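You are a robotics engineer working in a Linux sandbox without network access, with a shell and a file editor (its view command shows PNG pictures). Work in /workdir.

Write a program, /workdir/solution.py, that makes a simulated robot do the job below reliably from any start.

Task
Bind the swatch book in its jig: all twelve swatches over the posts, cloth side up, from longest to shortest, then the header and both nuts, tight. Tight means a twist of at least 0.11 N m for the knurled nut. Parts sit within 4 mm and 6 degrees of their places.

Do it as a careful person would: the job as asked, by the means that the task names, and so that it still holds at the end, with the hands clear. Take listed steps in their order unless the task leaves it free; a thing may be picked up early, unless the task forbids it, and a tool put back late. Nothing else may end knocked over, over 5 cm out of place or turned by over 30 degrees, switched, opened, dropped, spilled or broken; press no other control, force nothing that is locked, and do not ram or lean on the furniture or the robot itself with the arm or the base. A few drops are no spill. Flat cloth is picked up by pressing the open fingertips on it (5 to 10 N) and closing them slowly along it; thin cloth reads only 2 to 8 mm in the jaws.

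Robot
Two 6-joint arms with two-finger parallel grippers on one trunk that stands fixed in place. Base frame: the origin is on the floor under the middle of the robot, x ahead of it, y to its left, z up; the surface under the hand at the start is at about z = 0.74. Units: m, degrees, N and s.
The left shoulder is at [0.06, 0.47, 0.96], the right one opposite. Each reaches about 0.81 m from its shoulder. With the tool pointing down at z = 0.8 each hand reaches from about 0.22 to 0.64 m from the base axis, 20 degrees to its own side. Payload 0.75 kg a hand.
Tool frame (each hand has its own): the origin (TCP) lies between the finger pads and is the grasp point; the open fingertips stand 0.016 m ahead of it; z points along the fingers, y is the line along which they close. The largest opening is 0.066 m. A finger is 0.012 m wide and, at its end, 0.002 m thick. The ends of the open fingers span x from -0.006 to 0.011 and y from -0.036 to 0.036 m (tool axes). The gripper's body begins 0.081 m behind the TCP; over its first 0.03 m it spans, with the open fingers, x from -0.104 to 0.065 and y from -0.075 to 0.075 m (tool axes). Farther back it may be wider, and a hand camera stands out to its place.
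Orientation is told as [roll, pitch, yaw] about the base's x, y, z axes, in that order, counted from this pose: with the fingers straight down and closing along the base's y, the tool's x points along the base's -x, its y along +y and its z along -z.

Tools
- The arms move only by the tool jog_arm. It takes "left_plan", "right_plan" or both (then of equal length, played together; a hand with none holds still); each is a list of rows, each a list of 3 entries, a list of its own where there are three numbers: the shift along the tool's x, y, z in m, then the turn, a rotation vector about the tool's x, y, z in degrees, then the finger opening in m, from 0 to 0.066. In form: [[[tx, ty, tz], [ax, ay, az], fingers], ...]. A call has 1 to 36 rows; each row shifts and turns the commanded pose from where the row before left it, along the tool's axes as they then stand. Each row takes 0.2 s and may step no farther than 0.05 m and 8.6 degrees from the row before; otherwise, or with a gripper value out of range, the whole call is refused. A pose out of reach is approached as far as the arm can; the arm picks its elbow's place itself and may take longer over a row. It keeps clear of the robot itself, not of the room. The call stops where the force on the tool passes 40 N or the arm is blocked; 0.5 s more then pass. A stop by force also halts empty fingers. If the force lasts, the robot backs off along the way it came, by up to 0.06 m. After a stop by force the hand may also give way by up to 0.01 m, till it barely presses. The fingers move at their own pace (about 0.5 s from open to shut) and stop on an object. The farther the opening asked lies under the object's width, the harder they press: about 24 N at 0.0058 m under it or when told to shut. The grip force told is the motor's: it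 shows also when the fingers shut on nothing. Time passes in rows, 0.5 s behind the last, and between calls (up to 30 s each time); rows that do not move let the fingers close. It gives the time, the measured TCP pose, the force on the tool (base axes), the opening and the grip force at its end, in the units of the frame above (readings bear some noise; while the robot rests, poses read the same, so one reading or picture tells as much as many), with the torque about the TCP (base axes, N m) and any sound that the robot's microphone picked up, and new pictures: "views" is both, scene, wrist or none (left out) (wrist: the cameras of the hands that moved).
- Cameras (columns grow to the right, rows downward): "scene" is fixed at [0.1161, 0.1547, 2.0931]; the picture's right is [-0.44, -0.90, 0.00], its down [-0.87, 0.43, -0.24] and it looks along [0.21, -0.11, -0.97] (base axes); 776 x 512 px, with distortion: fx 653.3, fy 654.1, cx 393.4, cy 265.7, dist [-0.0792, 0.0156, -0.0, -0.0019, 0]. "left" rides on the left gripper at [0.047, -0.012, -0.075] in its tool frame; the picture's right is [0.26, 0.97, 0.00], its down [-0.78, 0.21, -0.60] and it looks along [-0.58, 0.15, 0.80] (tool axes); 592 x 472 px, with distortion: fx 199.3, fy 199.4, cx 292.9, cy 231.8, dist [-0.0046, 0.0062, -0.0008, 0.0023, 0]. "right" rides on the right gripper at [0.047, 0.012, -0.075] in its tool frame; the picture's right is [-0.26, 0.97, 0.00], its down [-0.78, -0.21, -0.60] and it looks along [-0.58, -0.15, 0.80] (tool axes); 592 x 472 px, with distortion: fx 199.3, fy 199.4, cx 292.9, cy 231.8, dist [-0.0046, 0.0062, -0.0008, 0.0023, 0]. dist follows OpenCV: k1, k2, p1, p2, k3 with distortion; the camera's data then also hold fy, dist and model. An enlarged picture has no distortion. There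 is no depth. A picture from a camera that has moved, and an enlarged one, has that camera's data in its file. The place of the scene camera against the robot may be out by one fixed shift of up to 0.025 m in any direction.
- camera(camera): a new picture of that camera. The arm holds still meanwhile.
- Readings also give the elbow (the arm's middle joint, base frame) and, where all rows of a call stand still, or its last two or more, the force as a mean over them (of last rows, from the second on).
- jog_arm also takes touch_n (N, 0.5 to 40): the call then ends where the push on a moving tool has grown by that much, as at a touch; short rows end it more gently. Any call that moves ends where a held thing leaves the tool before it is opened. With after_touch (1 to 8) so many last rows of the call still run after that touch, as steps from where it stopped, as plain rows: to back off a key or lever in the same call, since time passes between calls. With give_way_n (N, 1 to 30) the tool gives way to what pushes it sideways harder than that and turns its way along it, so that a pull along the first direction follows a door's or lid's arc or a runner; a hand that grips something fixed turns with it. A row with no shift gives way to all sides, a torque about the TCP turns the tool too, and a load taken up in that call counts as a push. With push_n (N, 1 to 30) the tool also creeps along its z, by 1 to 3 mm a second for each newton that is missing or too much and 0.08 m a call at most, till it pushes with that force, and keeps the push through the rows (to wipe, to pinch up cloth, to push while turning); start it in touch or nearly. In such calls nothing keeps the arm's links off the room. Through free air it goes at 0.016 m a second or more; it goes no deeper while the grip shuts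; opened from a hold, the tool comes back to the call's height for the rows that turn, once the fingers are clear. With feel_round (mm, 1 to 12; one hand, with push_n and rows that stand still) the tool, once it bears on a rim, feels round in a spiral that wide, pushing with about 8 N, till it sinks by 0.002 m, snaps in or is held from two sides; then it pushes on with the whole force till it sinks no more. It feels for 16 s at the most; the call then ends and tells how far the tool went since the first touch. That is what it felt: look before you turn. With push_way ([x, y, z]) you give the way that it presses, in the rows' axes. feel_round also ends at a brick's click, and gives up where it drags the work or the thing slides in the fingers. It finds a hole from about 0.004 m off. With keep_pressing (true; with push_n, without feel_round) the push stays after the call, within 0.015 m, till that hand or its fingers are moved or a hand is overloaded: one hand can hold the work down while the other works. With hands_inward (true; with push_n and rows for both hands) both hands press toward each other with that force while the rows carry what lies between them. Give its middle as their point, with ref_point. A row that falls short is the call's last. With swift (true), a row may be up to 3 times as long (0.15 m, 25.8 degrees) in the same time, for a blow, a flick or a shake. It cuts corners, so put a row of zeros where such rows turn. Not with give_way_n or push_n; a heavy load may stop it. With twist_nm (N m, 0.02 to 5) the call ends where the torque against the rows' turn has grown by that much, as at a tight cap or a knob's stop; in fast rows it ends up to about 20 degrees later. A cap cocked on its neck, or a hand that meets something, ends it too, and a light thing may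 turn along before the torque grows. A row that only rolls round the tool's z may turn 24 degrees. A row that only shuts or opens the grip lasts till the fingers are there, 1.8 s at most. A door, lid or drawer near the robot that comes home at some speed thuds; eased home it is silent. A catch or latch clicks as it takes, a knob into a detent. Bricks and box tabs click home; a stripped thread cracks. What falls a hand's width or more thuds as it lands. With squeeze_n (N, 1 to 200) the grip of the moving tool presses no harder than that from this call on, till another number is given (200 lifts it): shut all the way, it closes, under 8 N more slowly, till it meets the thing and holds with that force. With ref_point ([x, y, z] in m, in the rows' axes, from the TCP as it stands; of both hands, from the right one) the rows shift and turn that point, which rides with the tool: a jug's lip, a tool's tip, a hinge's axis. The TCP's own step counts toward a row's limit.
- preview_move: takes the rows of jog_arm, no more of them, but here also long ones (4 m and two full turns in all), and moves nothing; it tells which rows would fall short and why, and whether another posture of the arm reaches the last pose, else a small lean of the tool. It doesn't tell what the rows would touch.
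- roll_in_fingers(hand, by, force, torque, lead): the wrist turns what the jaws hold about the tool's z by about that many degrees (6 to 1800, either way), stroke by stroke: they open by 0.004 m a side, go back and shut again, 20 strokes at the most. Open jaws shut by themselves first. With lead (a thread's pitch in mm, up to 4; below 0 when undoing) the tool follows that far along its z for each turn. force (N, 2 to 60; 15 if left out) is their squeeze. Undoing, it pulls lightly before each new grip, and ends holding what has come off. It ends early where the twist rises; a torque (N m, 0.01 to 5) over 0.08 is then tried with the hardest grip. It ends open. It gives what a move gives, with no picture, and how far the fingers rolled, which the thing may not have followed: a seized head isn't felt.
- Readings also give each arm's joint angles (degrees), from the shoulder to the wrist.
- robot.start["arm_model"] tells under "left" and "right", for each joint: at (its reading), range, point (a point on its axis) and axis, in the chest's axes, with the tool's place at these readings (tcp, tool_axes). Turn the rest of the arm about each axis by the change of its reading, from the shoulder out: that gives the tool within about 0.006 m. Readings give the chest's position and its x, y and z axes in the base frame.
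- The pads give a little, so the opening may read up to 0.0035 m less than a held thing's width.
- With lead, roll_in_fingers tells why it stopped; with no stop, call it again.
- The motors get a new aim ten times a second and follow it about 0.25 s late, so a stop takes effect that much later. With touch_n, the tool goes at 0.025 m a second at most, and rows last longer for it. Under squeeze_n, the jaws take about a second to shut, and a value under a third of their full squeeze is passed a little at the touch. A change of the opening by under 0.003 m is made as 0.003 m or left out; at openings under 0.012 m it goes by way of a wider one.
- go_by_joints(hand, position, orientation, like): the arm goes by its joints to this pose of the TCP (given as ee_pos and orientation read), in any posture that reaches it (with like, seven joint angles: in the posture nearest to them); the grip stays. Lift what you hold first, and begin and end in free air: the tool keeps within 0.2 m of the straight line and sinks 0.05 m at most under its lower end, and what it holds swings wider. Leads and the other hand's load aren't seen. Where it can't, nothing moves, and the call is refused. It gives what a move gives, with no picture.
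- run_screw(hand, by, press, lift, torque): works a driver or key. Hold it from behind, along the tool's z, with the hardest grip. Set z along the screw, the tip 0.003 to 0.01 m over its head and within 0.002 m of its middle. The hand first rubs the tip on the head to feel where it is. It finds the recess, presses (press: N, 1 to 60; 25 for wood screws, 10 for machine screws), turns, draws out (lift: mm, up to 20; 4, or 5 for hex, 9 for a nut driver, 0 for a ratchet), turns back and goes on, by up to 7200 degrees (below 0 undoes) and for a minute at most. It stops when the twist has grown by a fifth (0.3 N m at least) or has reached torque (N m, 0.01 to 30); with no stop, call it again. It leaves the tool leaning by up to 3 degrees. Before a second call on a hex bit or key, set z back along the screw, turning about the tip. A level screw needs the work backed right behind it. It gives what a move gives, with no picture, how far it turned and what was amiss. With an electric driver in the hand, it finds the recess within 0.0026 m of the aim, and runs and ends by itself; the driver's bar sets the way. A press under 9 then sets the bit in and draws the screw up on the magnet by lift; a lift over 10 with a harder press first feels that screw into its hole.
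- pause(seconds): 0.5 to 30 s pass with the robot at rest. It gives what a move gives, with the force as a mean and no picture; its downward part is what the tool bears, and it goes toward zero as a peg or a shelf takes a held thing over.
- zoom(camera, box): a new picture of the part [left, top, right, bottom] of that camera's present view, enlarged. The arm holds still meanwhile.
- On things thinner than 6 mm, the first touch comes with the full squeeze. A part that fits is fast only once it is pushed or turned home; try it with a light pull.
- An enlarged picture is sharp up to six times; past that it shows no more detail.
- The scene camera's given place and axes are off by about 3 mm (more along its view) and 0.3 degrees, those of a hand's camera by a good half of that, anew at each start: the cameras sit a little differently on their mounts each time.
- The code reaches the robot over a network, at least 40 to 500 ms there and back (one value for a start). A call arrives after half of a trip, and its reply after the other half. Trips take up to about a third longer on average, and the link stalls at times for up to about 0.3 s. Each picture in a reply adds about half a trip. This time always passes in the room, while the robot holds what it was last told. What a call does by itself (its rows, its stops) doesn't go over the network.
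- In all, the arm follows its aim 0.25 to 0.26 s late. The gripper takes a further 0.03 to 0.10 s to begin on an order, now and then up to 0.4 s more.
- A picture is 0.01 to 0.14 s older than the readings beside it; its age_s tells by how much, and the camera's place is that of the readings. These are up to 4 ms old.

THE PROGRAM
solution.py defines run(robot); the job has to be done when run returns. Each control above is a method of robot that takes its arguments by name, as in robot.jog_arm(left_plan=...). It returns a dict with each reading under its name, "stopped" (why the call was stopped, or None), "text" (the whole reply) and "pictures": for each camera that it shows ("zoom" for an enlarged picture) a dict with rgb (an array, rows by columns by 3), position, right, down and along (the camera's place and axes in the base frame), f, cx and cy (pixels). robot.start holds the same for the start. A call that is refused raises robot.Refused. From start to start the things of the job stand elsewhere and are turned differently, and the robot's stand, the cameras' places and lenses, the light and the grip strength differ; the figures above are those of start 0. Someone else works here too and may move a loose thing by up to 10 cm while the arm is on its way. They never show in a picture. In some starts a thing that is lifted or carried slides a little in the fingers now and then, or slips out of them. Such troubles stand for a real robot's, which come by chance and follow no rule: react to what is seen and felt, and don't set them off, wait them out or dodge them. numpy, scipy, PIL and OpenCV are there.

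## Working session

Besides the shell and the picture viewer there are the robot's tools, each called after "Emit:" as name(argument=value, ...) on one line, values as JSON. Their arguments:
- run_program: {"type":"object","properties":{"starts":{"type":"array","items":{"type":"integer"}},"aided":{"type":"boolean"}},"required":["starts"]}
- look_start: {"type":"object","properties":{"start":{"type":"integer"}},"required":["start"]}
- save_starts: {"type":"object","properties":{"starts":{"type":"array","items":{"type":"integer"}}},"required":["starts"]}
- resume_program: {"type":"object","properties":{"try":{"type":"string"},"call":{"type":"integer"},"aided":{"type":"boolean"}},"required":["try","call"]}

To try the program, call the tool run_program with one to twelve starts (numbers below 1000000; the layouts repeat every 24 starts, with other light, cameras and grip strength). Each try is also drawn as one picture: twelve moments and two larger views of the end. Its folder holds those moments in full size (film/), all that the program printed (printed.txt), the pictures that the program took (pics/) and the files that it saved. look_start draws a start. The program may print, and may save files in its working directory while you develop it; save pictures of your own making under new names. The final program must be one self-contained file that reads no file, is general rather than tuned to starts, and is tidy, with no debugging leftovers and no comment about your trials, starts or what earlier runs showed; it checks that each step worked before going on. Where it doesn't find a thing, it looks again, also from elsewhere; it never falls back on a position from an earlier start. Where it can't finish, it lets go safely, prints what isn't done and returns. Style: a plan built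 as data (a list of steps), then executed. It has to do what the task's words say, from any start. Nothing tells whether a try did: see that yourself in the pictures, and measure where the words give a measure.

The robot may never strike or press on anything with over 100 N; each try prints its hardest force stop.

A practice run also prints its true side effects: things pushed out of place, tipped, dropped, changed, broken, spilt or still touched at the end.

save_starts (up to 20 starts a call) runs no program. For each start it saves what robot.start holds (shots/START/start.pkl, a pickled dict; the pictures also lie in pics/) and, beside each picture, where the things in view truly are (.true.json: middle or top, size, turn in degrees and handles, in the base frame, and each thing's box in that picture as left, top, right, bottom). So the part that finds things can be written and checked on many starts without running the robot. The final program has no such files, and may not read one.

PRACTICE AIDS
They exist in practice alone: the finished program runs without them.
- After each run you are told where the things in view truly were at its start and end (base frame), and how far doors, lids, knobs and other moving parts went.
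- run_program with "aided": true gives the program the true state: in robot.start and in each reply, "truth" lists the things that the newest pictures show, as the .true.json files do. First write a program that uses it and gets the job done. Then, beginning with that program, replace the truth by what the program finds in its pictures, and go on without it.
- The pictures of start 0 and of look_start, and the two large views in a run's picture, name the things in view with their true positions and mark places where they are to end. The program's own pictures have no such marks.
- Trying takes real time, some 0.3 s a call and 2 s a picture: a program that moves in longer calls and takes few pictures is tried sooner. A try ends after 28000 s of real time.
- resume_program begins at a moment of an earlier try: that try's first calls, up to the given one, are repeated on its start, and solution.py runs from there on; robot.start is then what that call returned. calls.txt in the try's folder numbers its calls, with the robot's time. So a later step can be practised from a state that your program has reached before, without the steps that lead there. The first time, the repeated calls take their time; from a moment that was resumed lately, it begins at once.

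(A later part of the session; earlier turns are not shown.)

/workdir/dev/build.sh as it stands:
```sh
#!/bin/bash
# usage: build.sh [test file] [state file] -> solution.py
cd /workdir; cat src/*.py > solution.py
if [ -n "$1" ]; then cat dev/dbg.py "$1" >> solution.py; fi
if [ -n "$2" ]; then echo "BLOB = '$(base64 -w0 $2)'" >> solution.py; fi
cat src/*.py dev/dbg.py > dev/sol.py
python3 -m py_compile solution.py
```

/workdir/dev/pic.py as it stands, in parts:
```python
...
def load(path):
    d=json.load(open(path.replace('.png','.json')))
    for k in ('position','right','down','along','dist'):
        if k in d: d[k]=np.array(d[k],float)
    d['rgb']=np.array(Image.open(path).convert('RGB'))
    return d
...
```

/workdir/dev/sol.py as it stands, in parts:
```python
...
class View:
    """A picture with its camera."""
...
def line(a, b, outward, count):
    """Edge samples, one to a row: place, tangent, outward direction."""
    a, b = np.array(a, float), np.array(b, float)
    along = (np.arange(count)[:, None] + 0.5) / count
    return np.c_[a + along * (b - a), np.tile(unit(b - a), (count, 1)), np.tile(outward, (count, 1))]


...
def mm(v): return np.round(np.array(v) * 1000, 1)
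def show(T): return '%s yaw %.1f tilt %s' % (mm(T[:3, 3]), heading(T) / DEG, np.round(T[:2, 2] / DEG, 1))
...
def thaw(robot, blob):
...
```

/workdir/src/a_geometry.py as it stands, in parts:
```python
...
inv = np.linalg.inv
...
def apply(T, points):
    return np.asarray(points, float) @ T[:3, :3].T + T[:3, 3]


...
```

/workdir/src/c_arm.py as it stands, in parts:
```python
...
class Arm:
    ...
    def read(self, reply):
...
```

View /tmp/m.png

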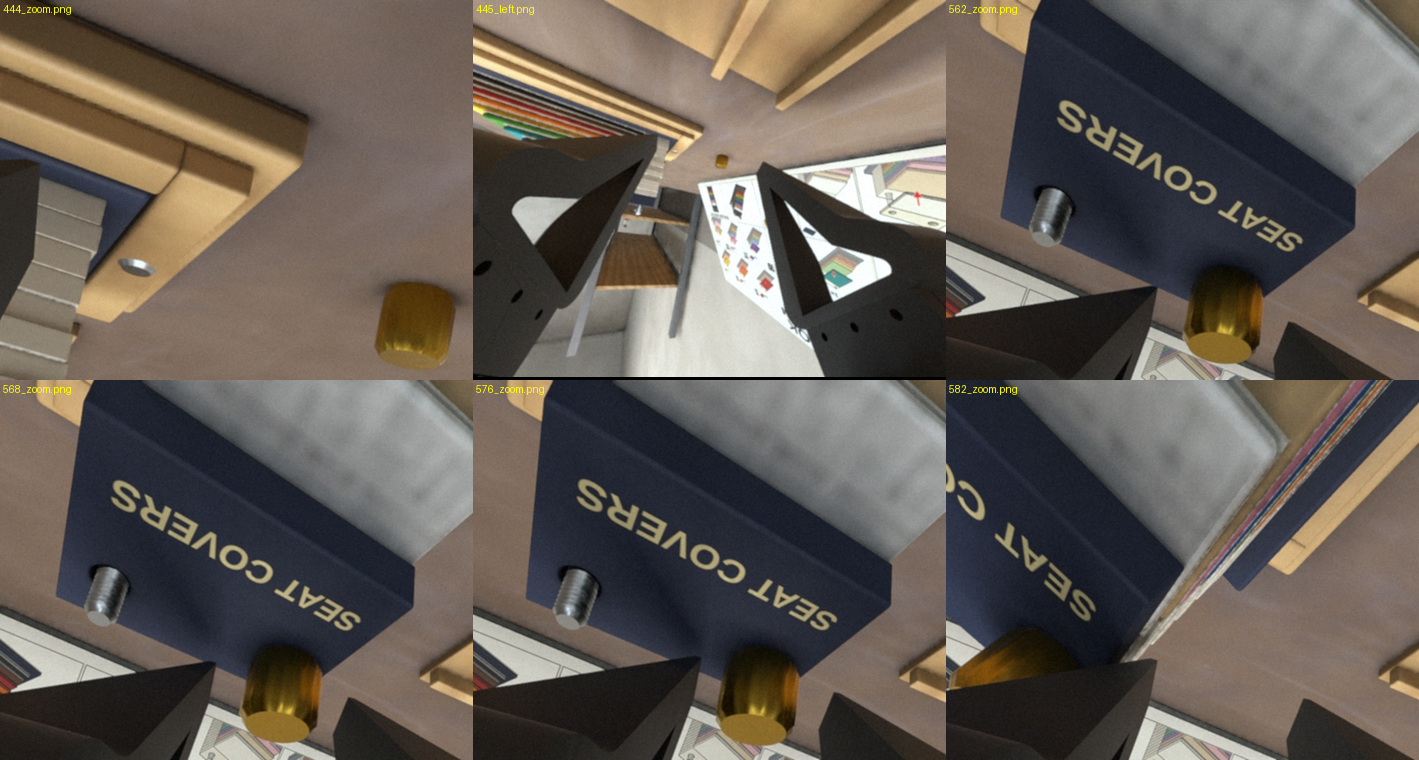

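```bash
cd /workdir; ls -l --time-style=full-iso runs/025_start0/ runs/025_start0/pics/*.png | awk '{print $7,$9}' | head -70; ls -l --time-style=full-iso runs/016_start*/ | awk '{print $7,$9}'; ls -ld --time-style=full-iso runs/01[5-7]* runs/02* | awk '{print $7,$9}'; grep -n "SUNK\|BACK\|stroke" runs/025_start0/notes.txt | head -30
```

```text
00:00:00.000000000 runs/025_start0/pics/444_zoom.png
00:00:00.000000000 runs/025_start0/pics/445_left.png
00:00:00.000000000 runs/025_start0/pics/447_zoom.png
00:00:00.000000000 runs/025_start0/pics/449_scene.png
00:00:00.000000000 runs/025_start0/pics/450_zoom.png
00:00:00.000000000 runs/025_start0/pics/451_zoom.png
00:00:00.000000000 runs/025_start0/pics/452_zoom.png
00:00:00.000000000 runs/025_start0/pics/453_zoom.png
00:00:00.000000000 runs/025_start0/pics/454_zoom.png
00:00:00.000000000 runs/025_start0/pics/455_zoom.png
00:00:00.000000000 runs/025_start0/pics/457_zoom.png
00:00:00.000000000 runs/025_start0/pics/459_zoom.png
00:00:00.000000000 runs/025_start0/pics/463_zoom.png
00:00:00.000000000 runs/025_start0/pics/466_zoom.png
00:00:00.000000000 runs/025_start0/pics/469_zoom.png
00:00:00.000000000 runs/025_start0/pics/474_zoom.png
00:00:00.000000000 runs/025_start0/pics/480_zoom.png
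00:00:00.000000000 runs/025_start0/pics/485_zoom.png
00:00:00.000000000 runs/025_start0/pics/492_zoom.png
00:00:00.000000000 runs/025_start0/pics/497_zoom.png
00:00:00.000000000 runs/025_start0/pics/502_zoom.png
00:00:00.000000000 runs/025_start0/pics/507_zoom.png
00:00:00.000000000 runs/025_start0/pics/513_zoom.png
00:00:00.000000000 runs/025_start0/pics/518_zoom.png
00:00:00.000000000 runs/025_start0/pics/523_zoom.png
00:00:00.000000000 runs/025_start0/pics/529_zoom.png
00:00:00.000000000 runs/025_start0/pics/534_zoom.png
00:00:00.000000000 runs/025_start0/pics/539_zoom.png
00:00:00.000000000 runs/025_start0/pics/547_zoom.png
00:00:00.000000000 runs/025_start0/pics/552_zoom.png
00:00:00.000000000 runs/025_start0/pics/557_zoom.png
00:00:00.000000000 runs/025_start0/pics/562_zoom.png
00:00:00.000000000 runs/025_start0/pics/568_zoom.png
00:00:00.000000000 runs/025_start0/pics/576_zoom.png
00:00:00.000000000 runs/025_start0/pics/582_zoom.png
 
 
 
00:00:00.000000000 calls.txt
10:10:28.811683486 film
00:00:00.000000000 film.png
10:09:31.130103903 fits.pkl
10:09:31.127686077 log.pkl
10:09:31.130517999 more.pkl
10:09:31.129408909 notes.txt
10:09:31.023462582 pics
10:09:31.119686077 printed.txt
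09:53:14.407224260 solution.py
 
 
00:00:00.000000000 calls.txt
08:14:59.233801259 film
00:00:00.000000000 film.png
08:14:35.513802324 fits.pkl
08:14:35.509802325 log.pkl
08:14:35.512942271 notes.txt
08:14:31.059558118 pics
08:02:53.415714711 printed.txt
08:02:53.069557194 solution.py
08:14:35.489802325 state_395.bin
 
 
 
00:00:00.000000000 calls.txt
08:17:28.933794536 film
00:00:00.000000000 film.png
08:17:09.317795417 fits.pkl
08:17:09.313795417 log.pkl
08:17:09.315407335 notes.txt
08:17:06.256015038 pics
08:02:52.664343028 printed.txt
08:02:52.295384899 solution.py
08:17:09.257795420 state_508.bin
07:59:03.885844163 runs/015_start0
07:51:45.321863858 runs/015_start3
08:14:59.265801258 runs/016_start0
08:17:29.005794533 runs/016_start3
08:35:08.321746960 runs/017_start0
08:42:55.373725986 runs/020_start0
08:50:39.629705136 runs/021_start0
08:57:29.709686720 runs/022_start0
09:00:39.805678183 runs/023_start0
09:35:20.329584749 runs/024_start0
10:10:28.831683485 runs/025_start0
15:28 t671   SUNK 0 [-1.   0.4  3.1] hand [-1.4  0.4  3.7]
16:30 t676 stroke 59.99999999999999
18:32 t680 BACK 0 gap [ 1.4 20.8  6.4] [1. 1.] ([0.529, 0.039, 0.838], -122.0, 0)
23:38 t693 BACK 1 gap [ 1.4 20.7  6. ] [1.   0.93] ([0.529, 0.039, 0.838], 116.0, 0)
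27:43 t706 BACK 2 gap [ 1.2 20.6  5.8] [0.96 0.93] ([0.529, 0.04, 0.837], 0.0, 0)
32:49 t720 BACK 3 gap [ 1.4 20.7  5.4] [1.   0.82] ([0.529, 0.04, 0.837], -120.0, 0)
36:54 t733 BACK 4 gap [ 1.1 20.6  5.2] [0.92 0.96] ([0.529, 0.041, 0.837], 118.0, 0)
40:59 t745 BACK 5 gap [ 1.3 20.6  4.8] [0.96 0.89] ([0.529, 0.04, 0.836], 2.0, 0)
44:64 t757 BACK 6 gap [ 1.2 20.5  4.5] [0.96 0.75] ([0.529, 0.04, 0.836], -118.0, 0)
48:69 t770 BACK 7 gap [ 1.1 20.8  4.2] [0.92 0.89] ([0.529, 0.041, 0.836], 118.0, 0)
52:74 t783 BACK 8 gap [ 0.9 20.7  4. ] [0.96 0.89] ([0.529, 0.041, 0.835], 1.0, 0)
56:79 t796 BACK 9 gap [ 0.8 20.3  3.6] [0.96 0.75] ([0.529, 0.04, 0.835], -118.0, 0)
60:84 t807 BACK 10 gap [ 0.6 20.3  3.4] [0.96 0.82] ([0.529, 0.04, 0.835], 120.0, 0)
64:89 t819 BACK 11 gap [ 1.  20.4  2. ] [0.92 0.79] ([0.529, 0.04, 0.834], 2.0, 0)
68:94 t831 BACK 12 gap [ 0.4 20.3  2. ] [0.92 0.54] ([0.529, 0.041, 0.834], -117.0, 0)
74:101 t846 BACK 13 gap [ 0.5 20.3  1.6] [0.83 0.75] ([0.529, 0.041, 0.834], 121.0, 0)
78:106 t859 BACK 14 gap [ 0.3 20.1  1.4] [0.92 0.64] ([0.529, 0.041, 0.833], 3.0, 0)
82:111 t871 BACK 15 gap [ 0.5 20.4  0.9] [1.   0.71] ([0.529, 0.04, 0.833], -116.0, 0)
86:116 t884 BACK 16 gap [-0.  19.9  0.8] [0.92 0.79] ([0.529, 0.04, 0.833], 123.0, 0)
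90:121 t896 BACK 17 gap [ 1.  20.5  0. ] [1.   0.89] ([0.529, 0.041, 0.832], 4.0, 0)
94:129 t909 BACK 18 gap [-0.1 19.8  0.7] [0.96 0.86] ([0.528, 0.041, 0.832], -31.0, 0)
```

```bash
cd /workdir; cat dev/pic.py; cat dev/synth.py; cat dev/replay.py; ls dev; python3 - <<'E'
import json
print(json.dumps(json.load(open('shots/6/pics/000_scene.true.json')))[:3000] if True else '')
E
ls shots/6 shots/6/pics
```

```text
import json, numpy as np, cv2
from PIL import Image
def load(path):
    d=json.load(open(path.replace('.png','.json')))
    for k in ('position','right','down','along','dist'):
        if k in d: d[k]=np.array(d[k],float)
    d['rgb']=np.array(Image.open(path).convert('RGB'))
    return d
def proj(p,X):
    X=np.asarray(X,float); C=(X-p['position'])@np.array([p['right'],p['down'],p['along']]).T
    x=C[...,0]/C[...,2]; y=C[...,1]/C[...,2]
    if 'dist' in p:
        k1,k2,p1,p2,k3=p['dist']; r=x*x+y*y; g=1+k1*r+k2*r*r+k3*r**3
        x,y=x*g+2*p1*x*y+p2*(r+2*x*x), y*g+p1*(r+2*y*y)+2*p2*x*y
    return np.stack([x*p['f']+p['cx'], y*p.get('fy',p['f'])+p['cy']],-1)
def ortho(p,c,yaw,half,res):
    u=np.arange(-half[0],half[0],res)+res/2; v=np.arange(-half[1],half[1],res)+res/2
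    U,V=np.meshgrid(u,v); a=np.radians(yaw)
    ex=np.array([np.cos(a),np.sin(a),0]); ey=np.array([np.sin(a),-np.cos(a),0])
    X=np.array(c)+U[...,None]*ex+V[...,None]*ey
    m=proj(p,X).astype(np.float32)
    return cv2.remap(p['rgb'],m[...,0],m[...,1],cv2.INTER_CUBIC)
import sys,time; sys.path.insert(0,'/workdir/dev')
from replay import *
JIG={0:(.452,.02),1:(.402,.12),2:(.452,.02),3:(.452,.07),4:(.402,.12),5:(.452,.02),7:(.452,.02),8:(.452,-.03),10:(.502,.07),12:(.452,.07),14:(.452,-.03),15:(.452,.12),20:(.452,.02),22:(.502,.07),23:(.502,.12)}
def synth(s):
    class R: start=pickle.load(open(f'/workdir/shots/{s}/start.pkl','rb'))
    arms=[Arm(R,h) for h in('left','right')]; tb=Table(None); tr=truth(s)
    names='black brown red orange yellow green teal blue purple pink beige white'.split()
    g=lambda n:[t for t in tr if t['name'].startswith(n)]
    for p,n in zip(tb.swatches,names):
        if g(n): p.T=true_pose(g(n)[0])
    tb.header.T=true_pose(g('book header')[0])
    for p,t in zip(tb.nuts,g('knurled')): p.T=true_pose(t)
    j=g('swatch book back')[0]['centre'][:2] if g('swatch book back') else JIG[s]
    tb.posts=level(j[0]+.076,j[1],POST_TOP)
    X,Y=np.meshgrid(XS,YS,indexing='ij'); tb.top=np.uint8(X>j[0]-.212); tb.fixed=np.full(X.shape,TABLE,np.float32)
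    for near,far in((2,6),(3,7)):
        a,b=[tb.swatches[k].T@shift(*tb.swatches[k].middle()) for k in(near,far)]
        c=a.copy(); c[:3,3]=(a[:3,3]+b[:3,3])/2
        raise_to(tb.fixed,apply(c,[[x,y,-.005] for x in(-.12,.12) for y in(-.127,.127)]))
    for p in tb.swatches: raise_to(tb.fixed,apply(p.T,p.corners())*[1,1,0]+[0,0,RIBS])
    raise_to(tb.fixed,apply(tb.posts,jig_corners()))
    for y in(-.02,.02): raise_to(tb.fixed,apply(tb.posts,post_corners(y)))
    tb.fixed=np.maximum(tb.fixed,np.float32(np.where(X>j[0]+.235,RIBS+2*(X-j[0]-.235),TABLE)))
    return arms,tb
def lean_of(G): return round(np.arctan2(G[0,2],-G[2,2])/DEG)
def tell(l,p):
    o='%s%d'%(l.arm.name[0],lean_of(l.hold))
    if p.kind=='nut': o+='[az%d o%d]'%(wrap(heading(p.T@l.grasp)-l.arm.azimuth(p.T))/DEG,l.opening*1000)
    if l.stop is not None: o+='>%s>%s%d'%('rib' if l.stop[2,3]>.757 else '%.2f,%.2f'%tuple(l.stop[:2,3]),l.then.arm.name[0],lean_of(l.then.hold))
    return o+'(%.0f)'%l.cost
if __name__=='__main__':
  for s in map(int,sys.argv[1:]):
    try: arms,tb=synth(s)
    except Exception as e: print(s,'synth',repr(e)); continue
    out=[]; t0=time.time()
    for p in tb.parts[::-1]:
        if p.T is None: continue
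        l=way_out(arms,tb,p)
        if l: out.append('EARLY%d:'%tb.parts.index(p)+tell(l,p)); p.T=l.stop
    for k,p in enumerate(tb.parts):
        try:
            l=route(arms,tb,p)
            if l.cost>6 or k>11: out.append('%d:'%k+tell(l,p))
        except Trouble as e: out.append('%d:FAIL'%k)
        if p.kind=='swatch': tb.slots.append(p.T@shift(*p.middle()))
        p.T=tb.seat(p); p.placed=True
    print(s,' '.join(out),'%.0fs'%(time.time()-t0),flush=True)
import sys, glob, json, pickle
sys.path.insert(0,'/workdir/dev')
from pic import load
from sol import *
np.set_printoptions(precision=2, suppress=True, linewidth=200)
class Fake:
    """replays the pictures of a run in order"""
    def __init__(s, run, first=1):
        s.fs=[f for f in sorted(glob.glob(run+'/pics/*.png')) if int(f.split('/')[-1].split('_')[0])>=first]; s.fs.sort(key=lambda f:int(f.split('/')[-1].split('_')[0]))
    def camera(s,camera): return {'pictures':{camera:load(s.fs.pop(0))}}
    def zoom(s,camera,box): return {'pictures':{'zoom':load(s.fs.pop(0))}}
def truth(s):
    return json.load(open(f'/workdir/shots/{s%24}/pics/000_scene.true.json'))['things']
def true_pose(t):
    T=level(*t['centre'][:2],t['foot_top_z'][1],np.radians(t['yaw']+90))
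    return T if 'nut' in t['name'] else T@shift(t['size'][1]/2-.012)
SURVEYS=sorted(glob.glob('/workdir/runs/01[01]_start*'))
def num(run): return int(run.split('start')[1].split('/')[0])
def save(img,name='/tmp/m.png',scale=1):
    img=np.clip(img,0,255).astype(np.uint8)
    if scale!=1: img=cv2.resize(img,None,fx=scale,fy=scale,interpolation=cv2.INTER_AREA if scale<1 else cv2.INTER_CUBIC)
    cv2.imwrite(name,img[...,::-1] if img.ndim==3 else img)
def grid(ims,cols):
    h=max(i.shape[0] for i in ims); w=max(i.shape[1] for i in ims)
    out=np.zeros((h*((len(ims)+cols-1)//cols),w*cols,3),np.float32)
    for k,i in enumerate(ims):
        if i.ndim==2: i=np.repeat(i[...,None],3,2)
        out[k//cols*h:k//cols*h+i.shape[0],k%cols*w:k%cols*w+i.shape[1]]=i
    return out
ba.py
build.sh
calfit.py
dbg.py
fits.py
jdata.py
jl.py
kin.py
lib0.py
mont.py
nutsearch.py
pic.py
replay.py
s0.bin
s3.bin
sol.py
synth.py
t_cal.py
t_nut.py
t_nut2.py
t_nut3.py
t_pick.py
t_shape.py
t_survey.py
vis.py
{"time_s": 0.0, "things": [{"name": "black swatch", "centre": [0.372, -0.071, 0.756], "size": [0.058, 0.172, 0.005], "yaw": -100.0, "tilt": 0, "foot_top_z": [0.754, 0.759], "box": [439, 235, 477, 319]}, {"name": "brown swatch", "centre": [0.365, 0.39, 0.756], "size": [0.058, 0.162, 0.005], "yaw": -75.0, "tilt": 0, "foot_top_z": [0.754, 0.759], "box": [218, 303, 263, 364]}, {"name": "red swatch", "centre": [0.357, -0.158, 0.756], "size": [0.058, 0.152, 0.005], "yaw": -100.0, "tilt": 0, "foot_top_z": [0.754, 0.759], "box": [480, 234, 517, 309]}, {"name": "orange swatch", "centre": [0.388, 0.305, 0.756], "size": [0.058, 0.142, 0.005], "yaw": -75.0, "tilt": 0, "foot_top_z": [0.754, 0.759], "box": [256, 290, 276, 324]}, {"name": "yellow swatch", "centre": [0.341, -0.244, 0.756], "size": [0.058, 0.132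, 0.005], "yaw": -100.0, "tilt": 0, "foot_top_z": [0.754, 0.759], "box": [521, 238, 556, 299]}, {"name": "green swatch", "centre": [0.411, 0.22, 0.756], "size": [0.058, 0.122, 0.005], "yaw": -75.0, "tilt": 0, "foot_top_z": [0.754, 0.759], "box": [318, 305, 344, 329]}, {"name": "teal swatch", "centre": [0.529, -0.188, 0.756], "size": [0.058, 0.112, 0.005], "yaw": -100.0, "tilt": 0, "foot_top_z": [0.754, 0.759], "box": [470, 166, 503, 219]}, {"name": "blue swatch", "centre": [0.557, 0.35, 0.756], "size": [0.058, 0.102, 0.005], "yaw": -75.0, "tilt": 0, "foot_top_z": [0.754, 0.759], "box": [221, 225, 268, 278]}, {"name": "purple swatch", "centre": [0.544, -0.102, 0.756], "size": [0.058, 0.092, 0.005], "yaw": -100.0, "tilt": 0, "foot_top_z": [0.754, 0.759], "box": [431, 175, 463, 219]}, {"name": "pink swatch", "centre": [0.513, -0.275, 0.756], "size": [0.058, 0.082, 0.005], "yaw": -100.0, "tilt": 0, "foot_top_z": [0.754, 0.759], "box": [510, 168, 541, 198]}, {"name": "beige swatch", "centre": [0.534, 0.435, 0.756], "size": [0.058, 0.072, 0.005], "yaw": -75.0, "tilt": 0, "foot_top_z": [0.754, 0.759], "box": [189, 251, 229, 294]}, {"name": "white swatch", "centre": [0.58, 0.265, 0.756], "size": [0.058, 0.062, 0.005], "yaw": -75.0, "tilt": 0, "foot_top_z": [0.754, 0.759], "box": [261, 210, 291, 249]}, {"name": "book header", "centre": [0.303, 0.038, 0.745], "size": [0.058, 0.042, 0.01], "yaw": 132.0, "tilt": 0, "foot_top_z": [0.74, 0.75], "box": [402, 306, 434, 340]}, {"name": "knurled nut", "centre": [0.574, 0.019, 0.748], "size": [0.017, 0.016, 0.016], "yaw": -156.0, "tilt": 0, "foot_top_z": [0.74, 0.756], "box": [385, 197, 393, 205]}, {"name": "knurled nut", "centre": [0.613, 0.037, 0.748], "size": [0.017, 0.016, 0.016], "yaw": 49.0, "tilt": 0, "foot_top_z": [0.74, 0.756], "box":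 [373, 182, 381, 191]}, {"name": "swatch book back", "centre": [0.452, 0.07, 0.791], "size": [0.072, 0.188, 0.084], "yaw": -90.0, "tilt": 0, "foot_top_z": [0.749, 0.833], "box": [355, 214, 412, 307]}]}
shots/6:
pics
start.pkl

shots/6/pics:
000_left.json
000_left.png
000_left.true.json
000_right.json
000_right.png
000_right.true.json
000_scene.json
000_scene.png
000_scene.true.json
```

```bash
cd /workdir; python3 - <<'E'
import cv2
im=cv2.imread('runs/025_start0/pics/444_zoom.png'); im=cv2.resize(im,None,fx=2,fy=2,interpolation=cv2.INTER_CUBIC)
for x in range(0,im.shape[1],100): cv2.line(im,(x,0),(x,12),(0,255,255),1); cv2.putText(im,str(x//2),(x+2,22),0,.4,(0,255,255))
for y in range(0,im.shape[0],100): cv2.line(im,(0,y),(12,y),(0,255,255),1); cv2.putText(im,str(y//2),(14,y+4),0,.4,(0,255,255))
cv2.imwrite('/tmp/m.png',im)
E
```

```text
(no output)
```

View /tmp/m.png

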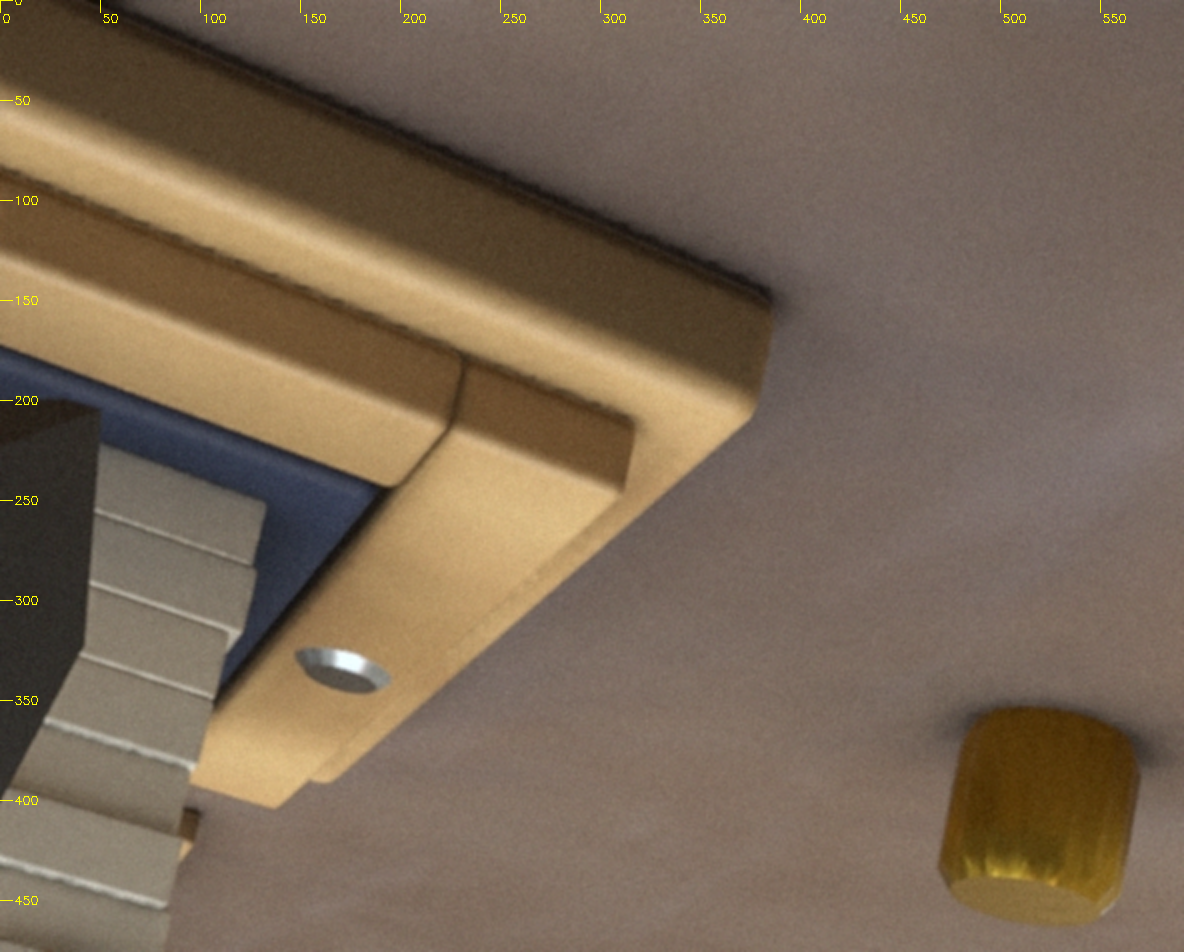

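```bash
cd /workdir; python3 - <<'E'
import sys; sys.path.insert(0,'dev')
from replay import *
import base64
V=pickle.load(open('runs/025_start0/more.pkl','rb'))['V']
v=View(load('runs/025_start0/pics/444_zoom.png')); v.T=V[0][1]
class R: start=pickle.load(open('shots/0/start.pkl','rb'))
arms,tb=thaw(None,base64.b64encode(open('dev/s0.bin','rb').read()))
P=tb.posts; print(show(P))
def ray(u,w): return v.T[:3,:3]@np.r_[(np.array([u,w])-v.centre)/v.focal,1]
def onz(u,w,z): r=ray(u,w); return v.T[:3,3]+r*(z-v.T[2,3])/r[2]
def above(p,u,w):
    r=ray(u,w); t=(p[:2]-v.T[:2,3])@r[:2]/(r[:2]@r[:2]); return v.T[:3,3]+t*r
rel=lambda p:mm(np.r_[apply(inv(P),p)[:2]+(.076,0),p[2]])
a=onz(387,147,.74); b=above(a,377,207); print('plate foot',rel(a),'top',rel(b))
c=onz(317,210,b[2]); d=above(c,311,246); print('rim foot',rel(c),'top',rel(d))
print('rim inner',rel(onz(195,243,d[2])),'far rim',rel(onz(137,404,d[2])),'far plate',rel(onz(165,391,b[2])),'back corner',rel(onz(186,245,.755)))
n=onz(520,355,.74); print('nut',rel(n))
E
```

```text
[517.4  14.3 833. ] yaw -0.3 tilt [-0.  0.]
plate foot [112.5  53.1 740. ] top [112.7  53.2 748.3]
rim foot [107.1  46.4 748.3] top [107.3  46.4 753.4]
rim inner [ 94.9  34.5 753.4] far rim [106.8 -52.8 753.4] far plate [112.2 -55.  748.3] back corner [ 93.4  36.6 755. ]
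nut [161.2   6.  740. ]
```

```bash
cd /workdir; cat dev/t_survey.py; ls -d runs/01[012]_*; ls runs/010_start*/pics | head -12; ls -l --time-style=full-iso runs/010_start*/printed.txt runs/010_start*/solution.py runs/010_start*/log.pkl 2>/dev/null| awk '{print $7,$9}'; python3 - <<'E'
import json,numpy as np
JIG={0:(.452,.02),1:(.402,.12),2:(.452,.02),3:(.452,.07),4:(.402,.12),5:(.452,.02),7:(.452,.02),8:(.452,-.03),10:(.502,.07),12:(.452,.07),14:(.452,-.03),15:(.452,.12),20:(.452,.02),22:(.502,.07),23:(.502,.12)}
for s in range(24):
    T=json.load(open(f'shots/{s}/pics/000_scene.true.json'))['things']
    g=lambda n:[t for t in T if t['name'].startswith(n)]
    j=np.array(g('swatch book back')[0]['centre'][:2] if g('swatch book back') else JIG[s])
    print(s,j,'nuts',[(tuple(int(v) for v in (np.array(t['centre'][:2])-j)*1000),'d%.0f/%.0f'%tuple(1000*np.hypot(t['centre'][0]-.06,t['centre'][1]-y) for y in(.47,-.47))) for t in g('knurl')],'hdr',[(tuple(int(v) for v in (np.array(t['centre'][:2])-j)*1000),t['yaw']+90) for t in g('book header')])
E
```

```text
def run(robot):
    robot = Spy(robot)
    arms = [Arm(robot, n) for n in ('left', 'right')]
    try:
        for a in arms:
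            T = shift(0.02, a.side * 0.22, 0.92) @ pointing(0, -a.side * 90 * DEG)
            print(a.posture(T) / DEG)
            a.swing_to(T); print(show(a.pose), a.q / DEG)
        whole = View(robot.camera(camera='scene')['pictures']['scene'])
        for x in (0.32, 0.62):
            for y in (-0.27, 0.07, 0.41):
                enlarged(robot, 'scene', whole, np.array([[x + i * 0.19, y + j * 0.21, TABLE] for i in (-1, 1) for j in (-1, 1)]))
    finally:
        dump()
runs/010_start17
runs/010_start4
runs/011_start10
runs/011_start20
runs/011_start25
runs/011_start3
runs/011_start32
runs/011_start38
runs/011_start42
runs/011_start9
runs/012_start6
runs/010_start17/pics:
000_left.json
000_left.png
000_right.json
000_right.png
000_scene.json
000_scene.png
003_scene.json
003_scene.png
004_zoom.json
004_zoom.png
005_zoom.json
06:45:36.142188616 runs/010_start17/log.pkl
06:45:30.334042370 runs/010_start17/printed.txt
06:45:27.655252007 runs/010_start17/solution.py
06:45:36.534042092 runs/010_start4/log.pkl
06:45:31.130042335 runs/010_start4/printed.txt
06:45:27.244718528 runs/010_start4/solution.py
0 [0.452 0.02 ] nuts [((181, 222), 'd617/914'), ((164, 2), 'd714/744')] hdr [((178, -120), 34.0)]
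1 [0.402 0.12 ] nuts [((-104, -64), 'd478/577'), ((220, 255), 'd571/1015')] hdr [((-160, 3), -59.0)]
2 [0.452 0.02 ] nuts [((187, -48), 'd764/728'), ((193, 55), 'd705/800')] hdr [((-138, 45), 2.0)]
3 [0.452 0.07 ] nuts [((212, -183), 'd839/702'), ((161, 20), 'd671/788')] hdr [((-160, 53), -54.0)]
4 [0.402 0.12 ] nuts [((204, -159), 'd747/696'), ((158, -21), 'd623/757')] hdr [((-161, -21), 43.0)]
5 [0.452 0.02 ] nuts [((195, -137), 'd830/685'), ((175, 99), 'd666/818')] hdr [((-143, 49), 193.0)]
6 [0.452 0.07 ] nuts [((121, -51), 'd684/709'), ((160, -33), 'd702/750')] hdr [((-149, -32), 222.0)]
7 [0.452 0.02 ] nuts [((217, 336), 'd619/1027'), ((210, -231), 'd910/655')] hdr [((-158, -9), 189.0)]
8 [ 0.452 -0.03 ] nuts [((213, 182), 'd683/868'), ((41, 77), 'd606/675')] hdr [((-160, 207), 181.0)]
9 [0.502 0.07 ] nuts [((183, 91), 'd697/888'), ((136, 3), 'd701/794')] hdr [((-158, 60), 207.0)]
10 [0.502 0.07 ] nuts [((123, 15), 'd684/792'), ((221, -259), 'd936/721')] hdr [((-142, 43), -20.0)]
11 [0.452 0.12 ] nuts [((202, 120), 'd637/926'), ((190, -195), 'd797/703')] hdr [((-161, 34), 3.0)]
12 [0.452 0.07 ] nuts [((159, -70), 'd725/725'), ((235, -176), 'd851/725')] hdr [((-165, 57), 174.0)]
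13 [0.452 0.02 ] nuts [((225, -243), 'd928/665'), ((187, -189), 'd862/653')] hdr [((-173, 94), 203.0)]
14 [ 0.452 -0.03 ] nuts [((211, -40), 'd809/724'), ((195, -235), 'd941/622')] hdr [((-175, 77), -47.0)]
15 [0.452 0.12 ] nuts [((145, -61), 'd678/754'), ((107, 69), 'd573/827')] hdr [((-149, 70), 234.0)]
16 [0.452 0.02 ] nuts [((186, -222), 'd886/637'), ((176, 178), 'd630/877')] hdr [((-154, -14), -75.0)]
17 [0.502 0.12 ] nuts [((177, -28), 'd726/835'), ((77, 78), 'd587/847')] hdr [((155, 51), -20.0)]
18 [ 0.402 -0.03 ] nuts [((163, 56), 'd673/709'), ((130, 6), 'd683/650')] hdr [((-161, 8), 175.0)]
19 [0.402 0.07 ] nuts [((195, -116), 'd745/685'), ((147, -12), 'd639/720')] hdr [((-154, -40), -88.0)]
20 [0.452 0.02 ] nuts [((150, -116), 'd784/659'), ((170, -259), 'd905/609')] hdr [((-151, -16), 65.0)]
21 [0.452 0.07 ] nuts [((124, 30), 'd636/770'), ((212, -214), 'd861/686')] hdr [((-158, -39), 264.0)]
22 [0.502 0.07 ] nuts [((212, -284), 'd947/703'), ((151, 36), 'd695/827')] hdr [((-147, 54), 214.0)]
23 [0.502 0.12 ] nuts [((57, 399), 'd501/1108'), ((130, -71), 'd710/772')] hdr [((-144, 27), 166.0)]
```

```bash
cd /workdir
sed -i 's/; print(show(a.pose), a.q \/ DEG)//; /print(a.posture(T) \/ DEG)/d' dev/t_survey.py; dev/build.sh dev/t_survey.py
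```

```text
(no output)
```

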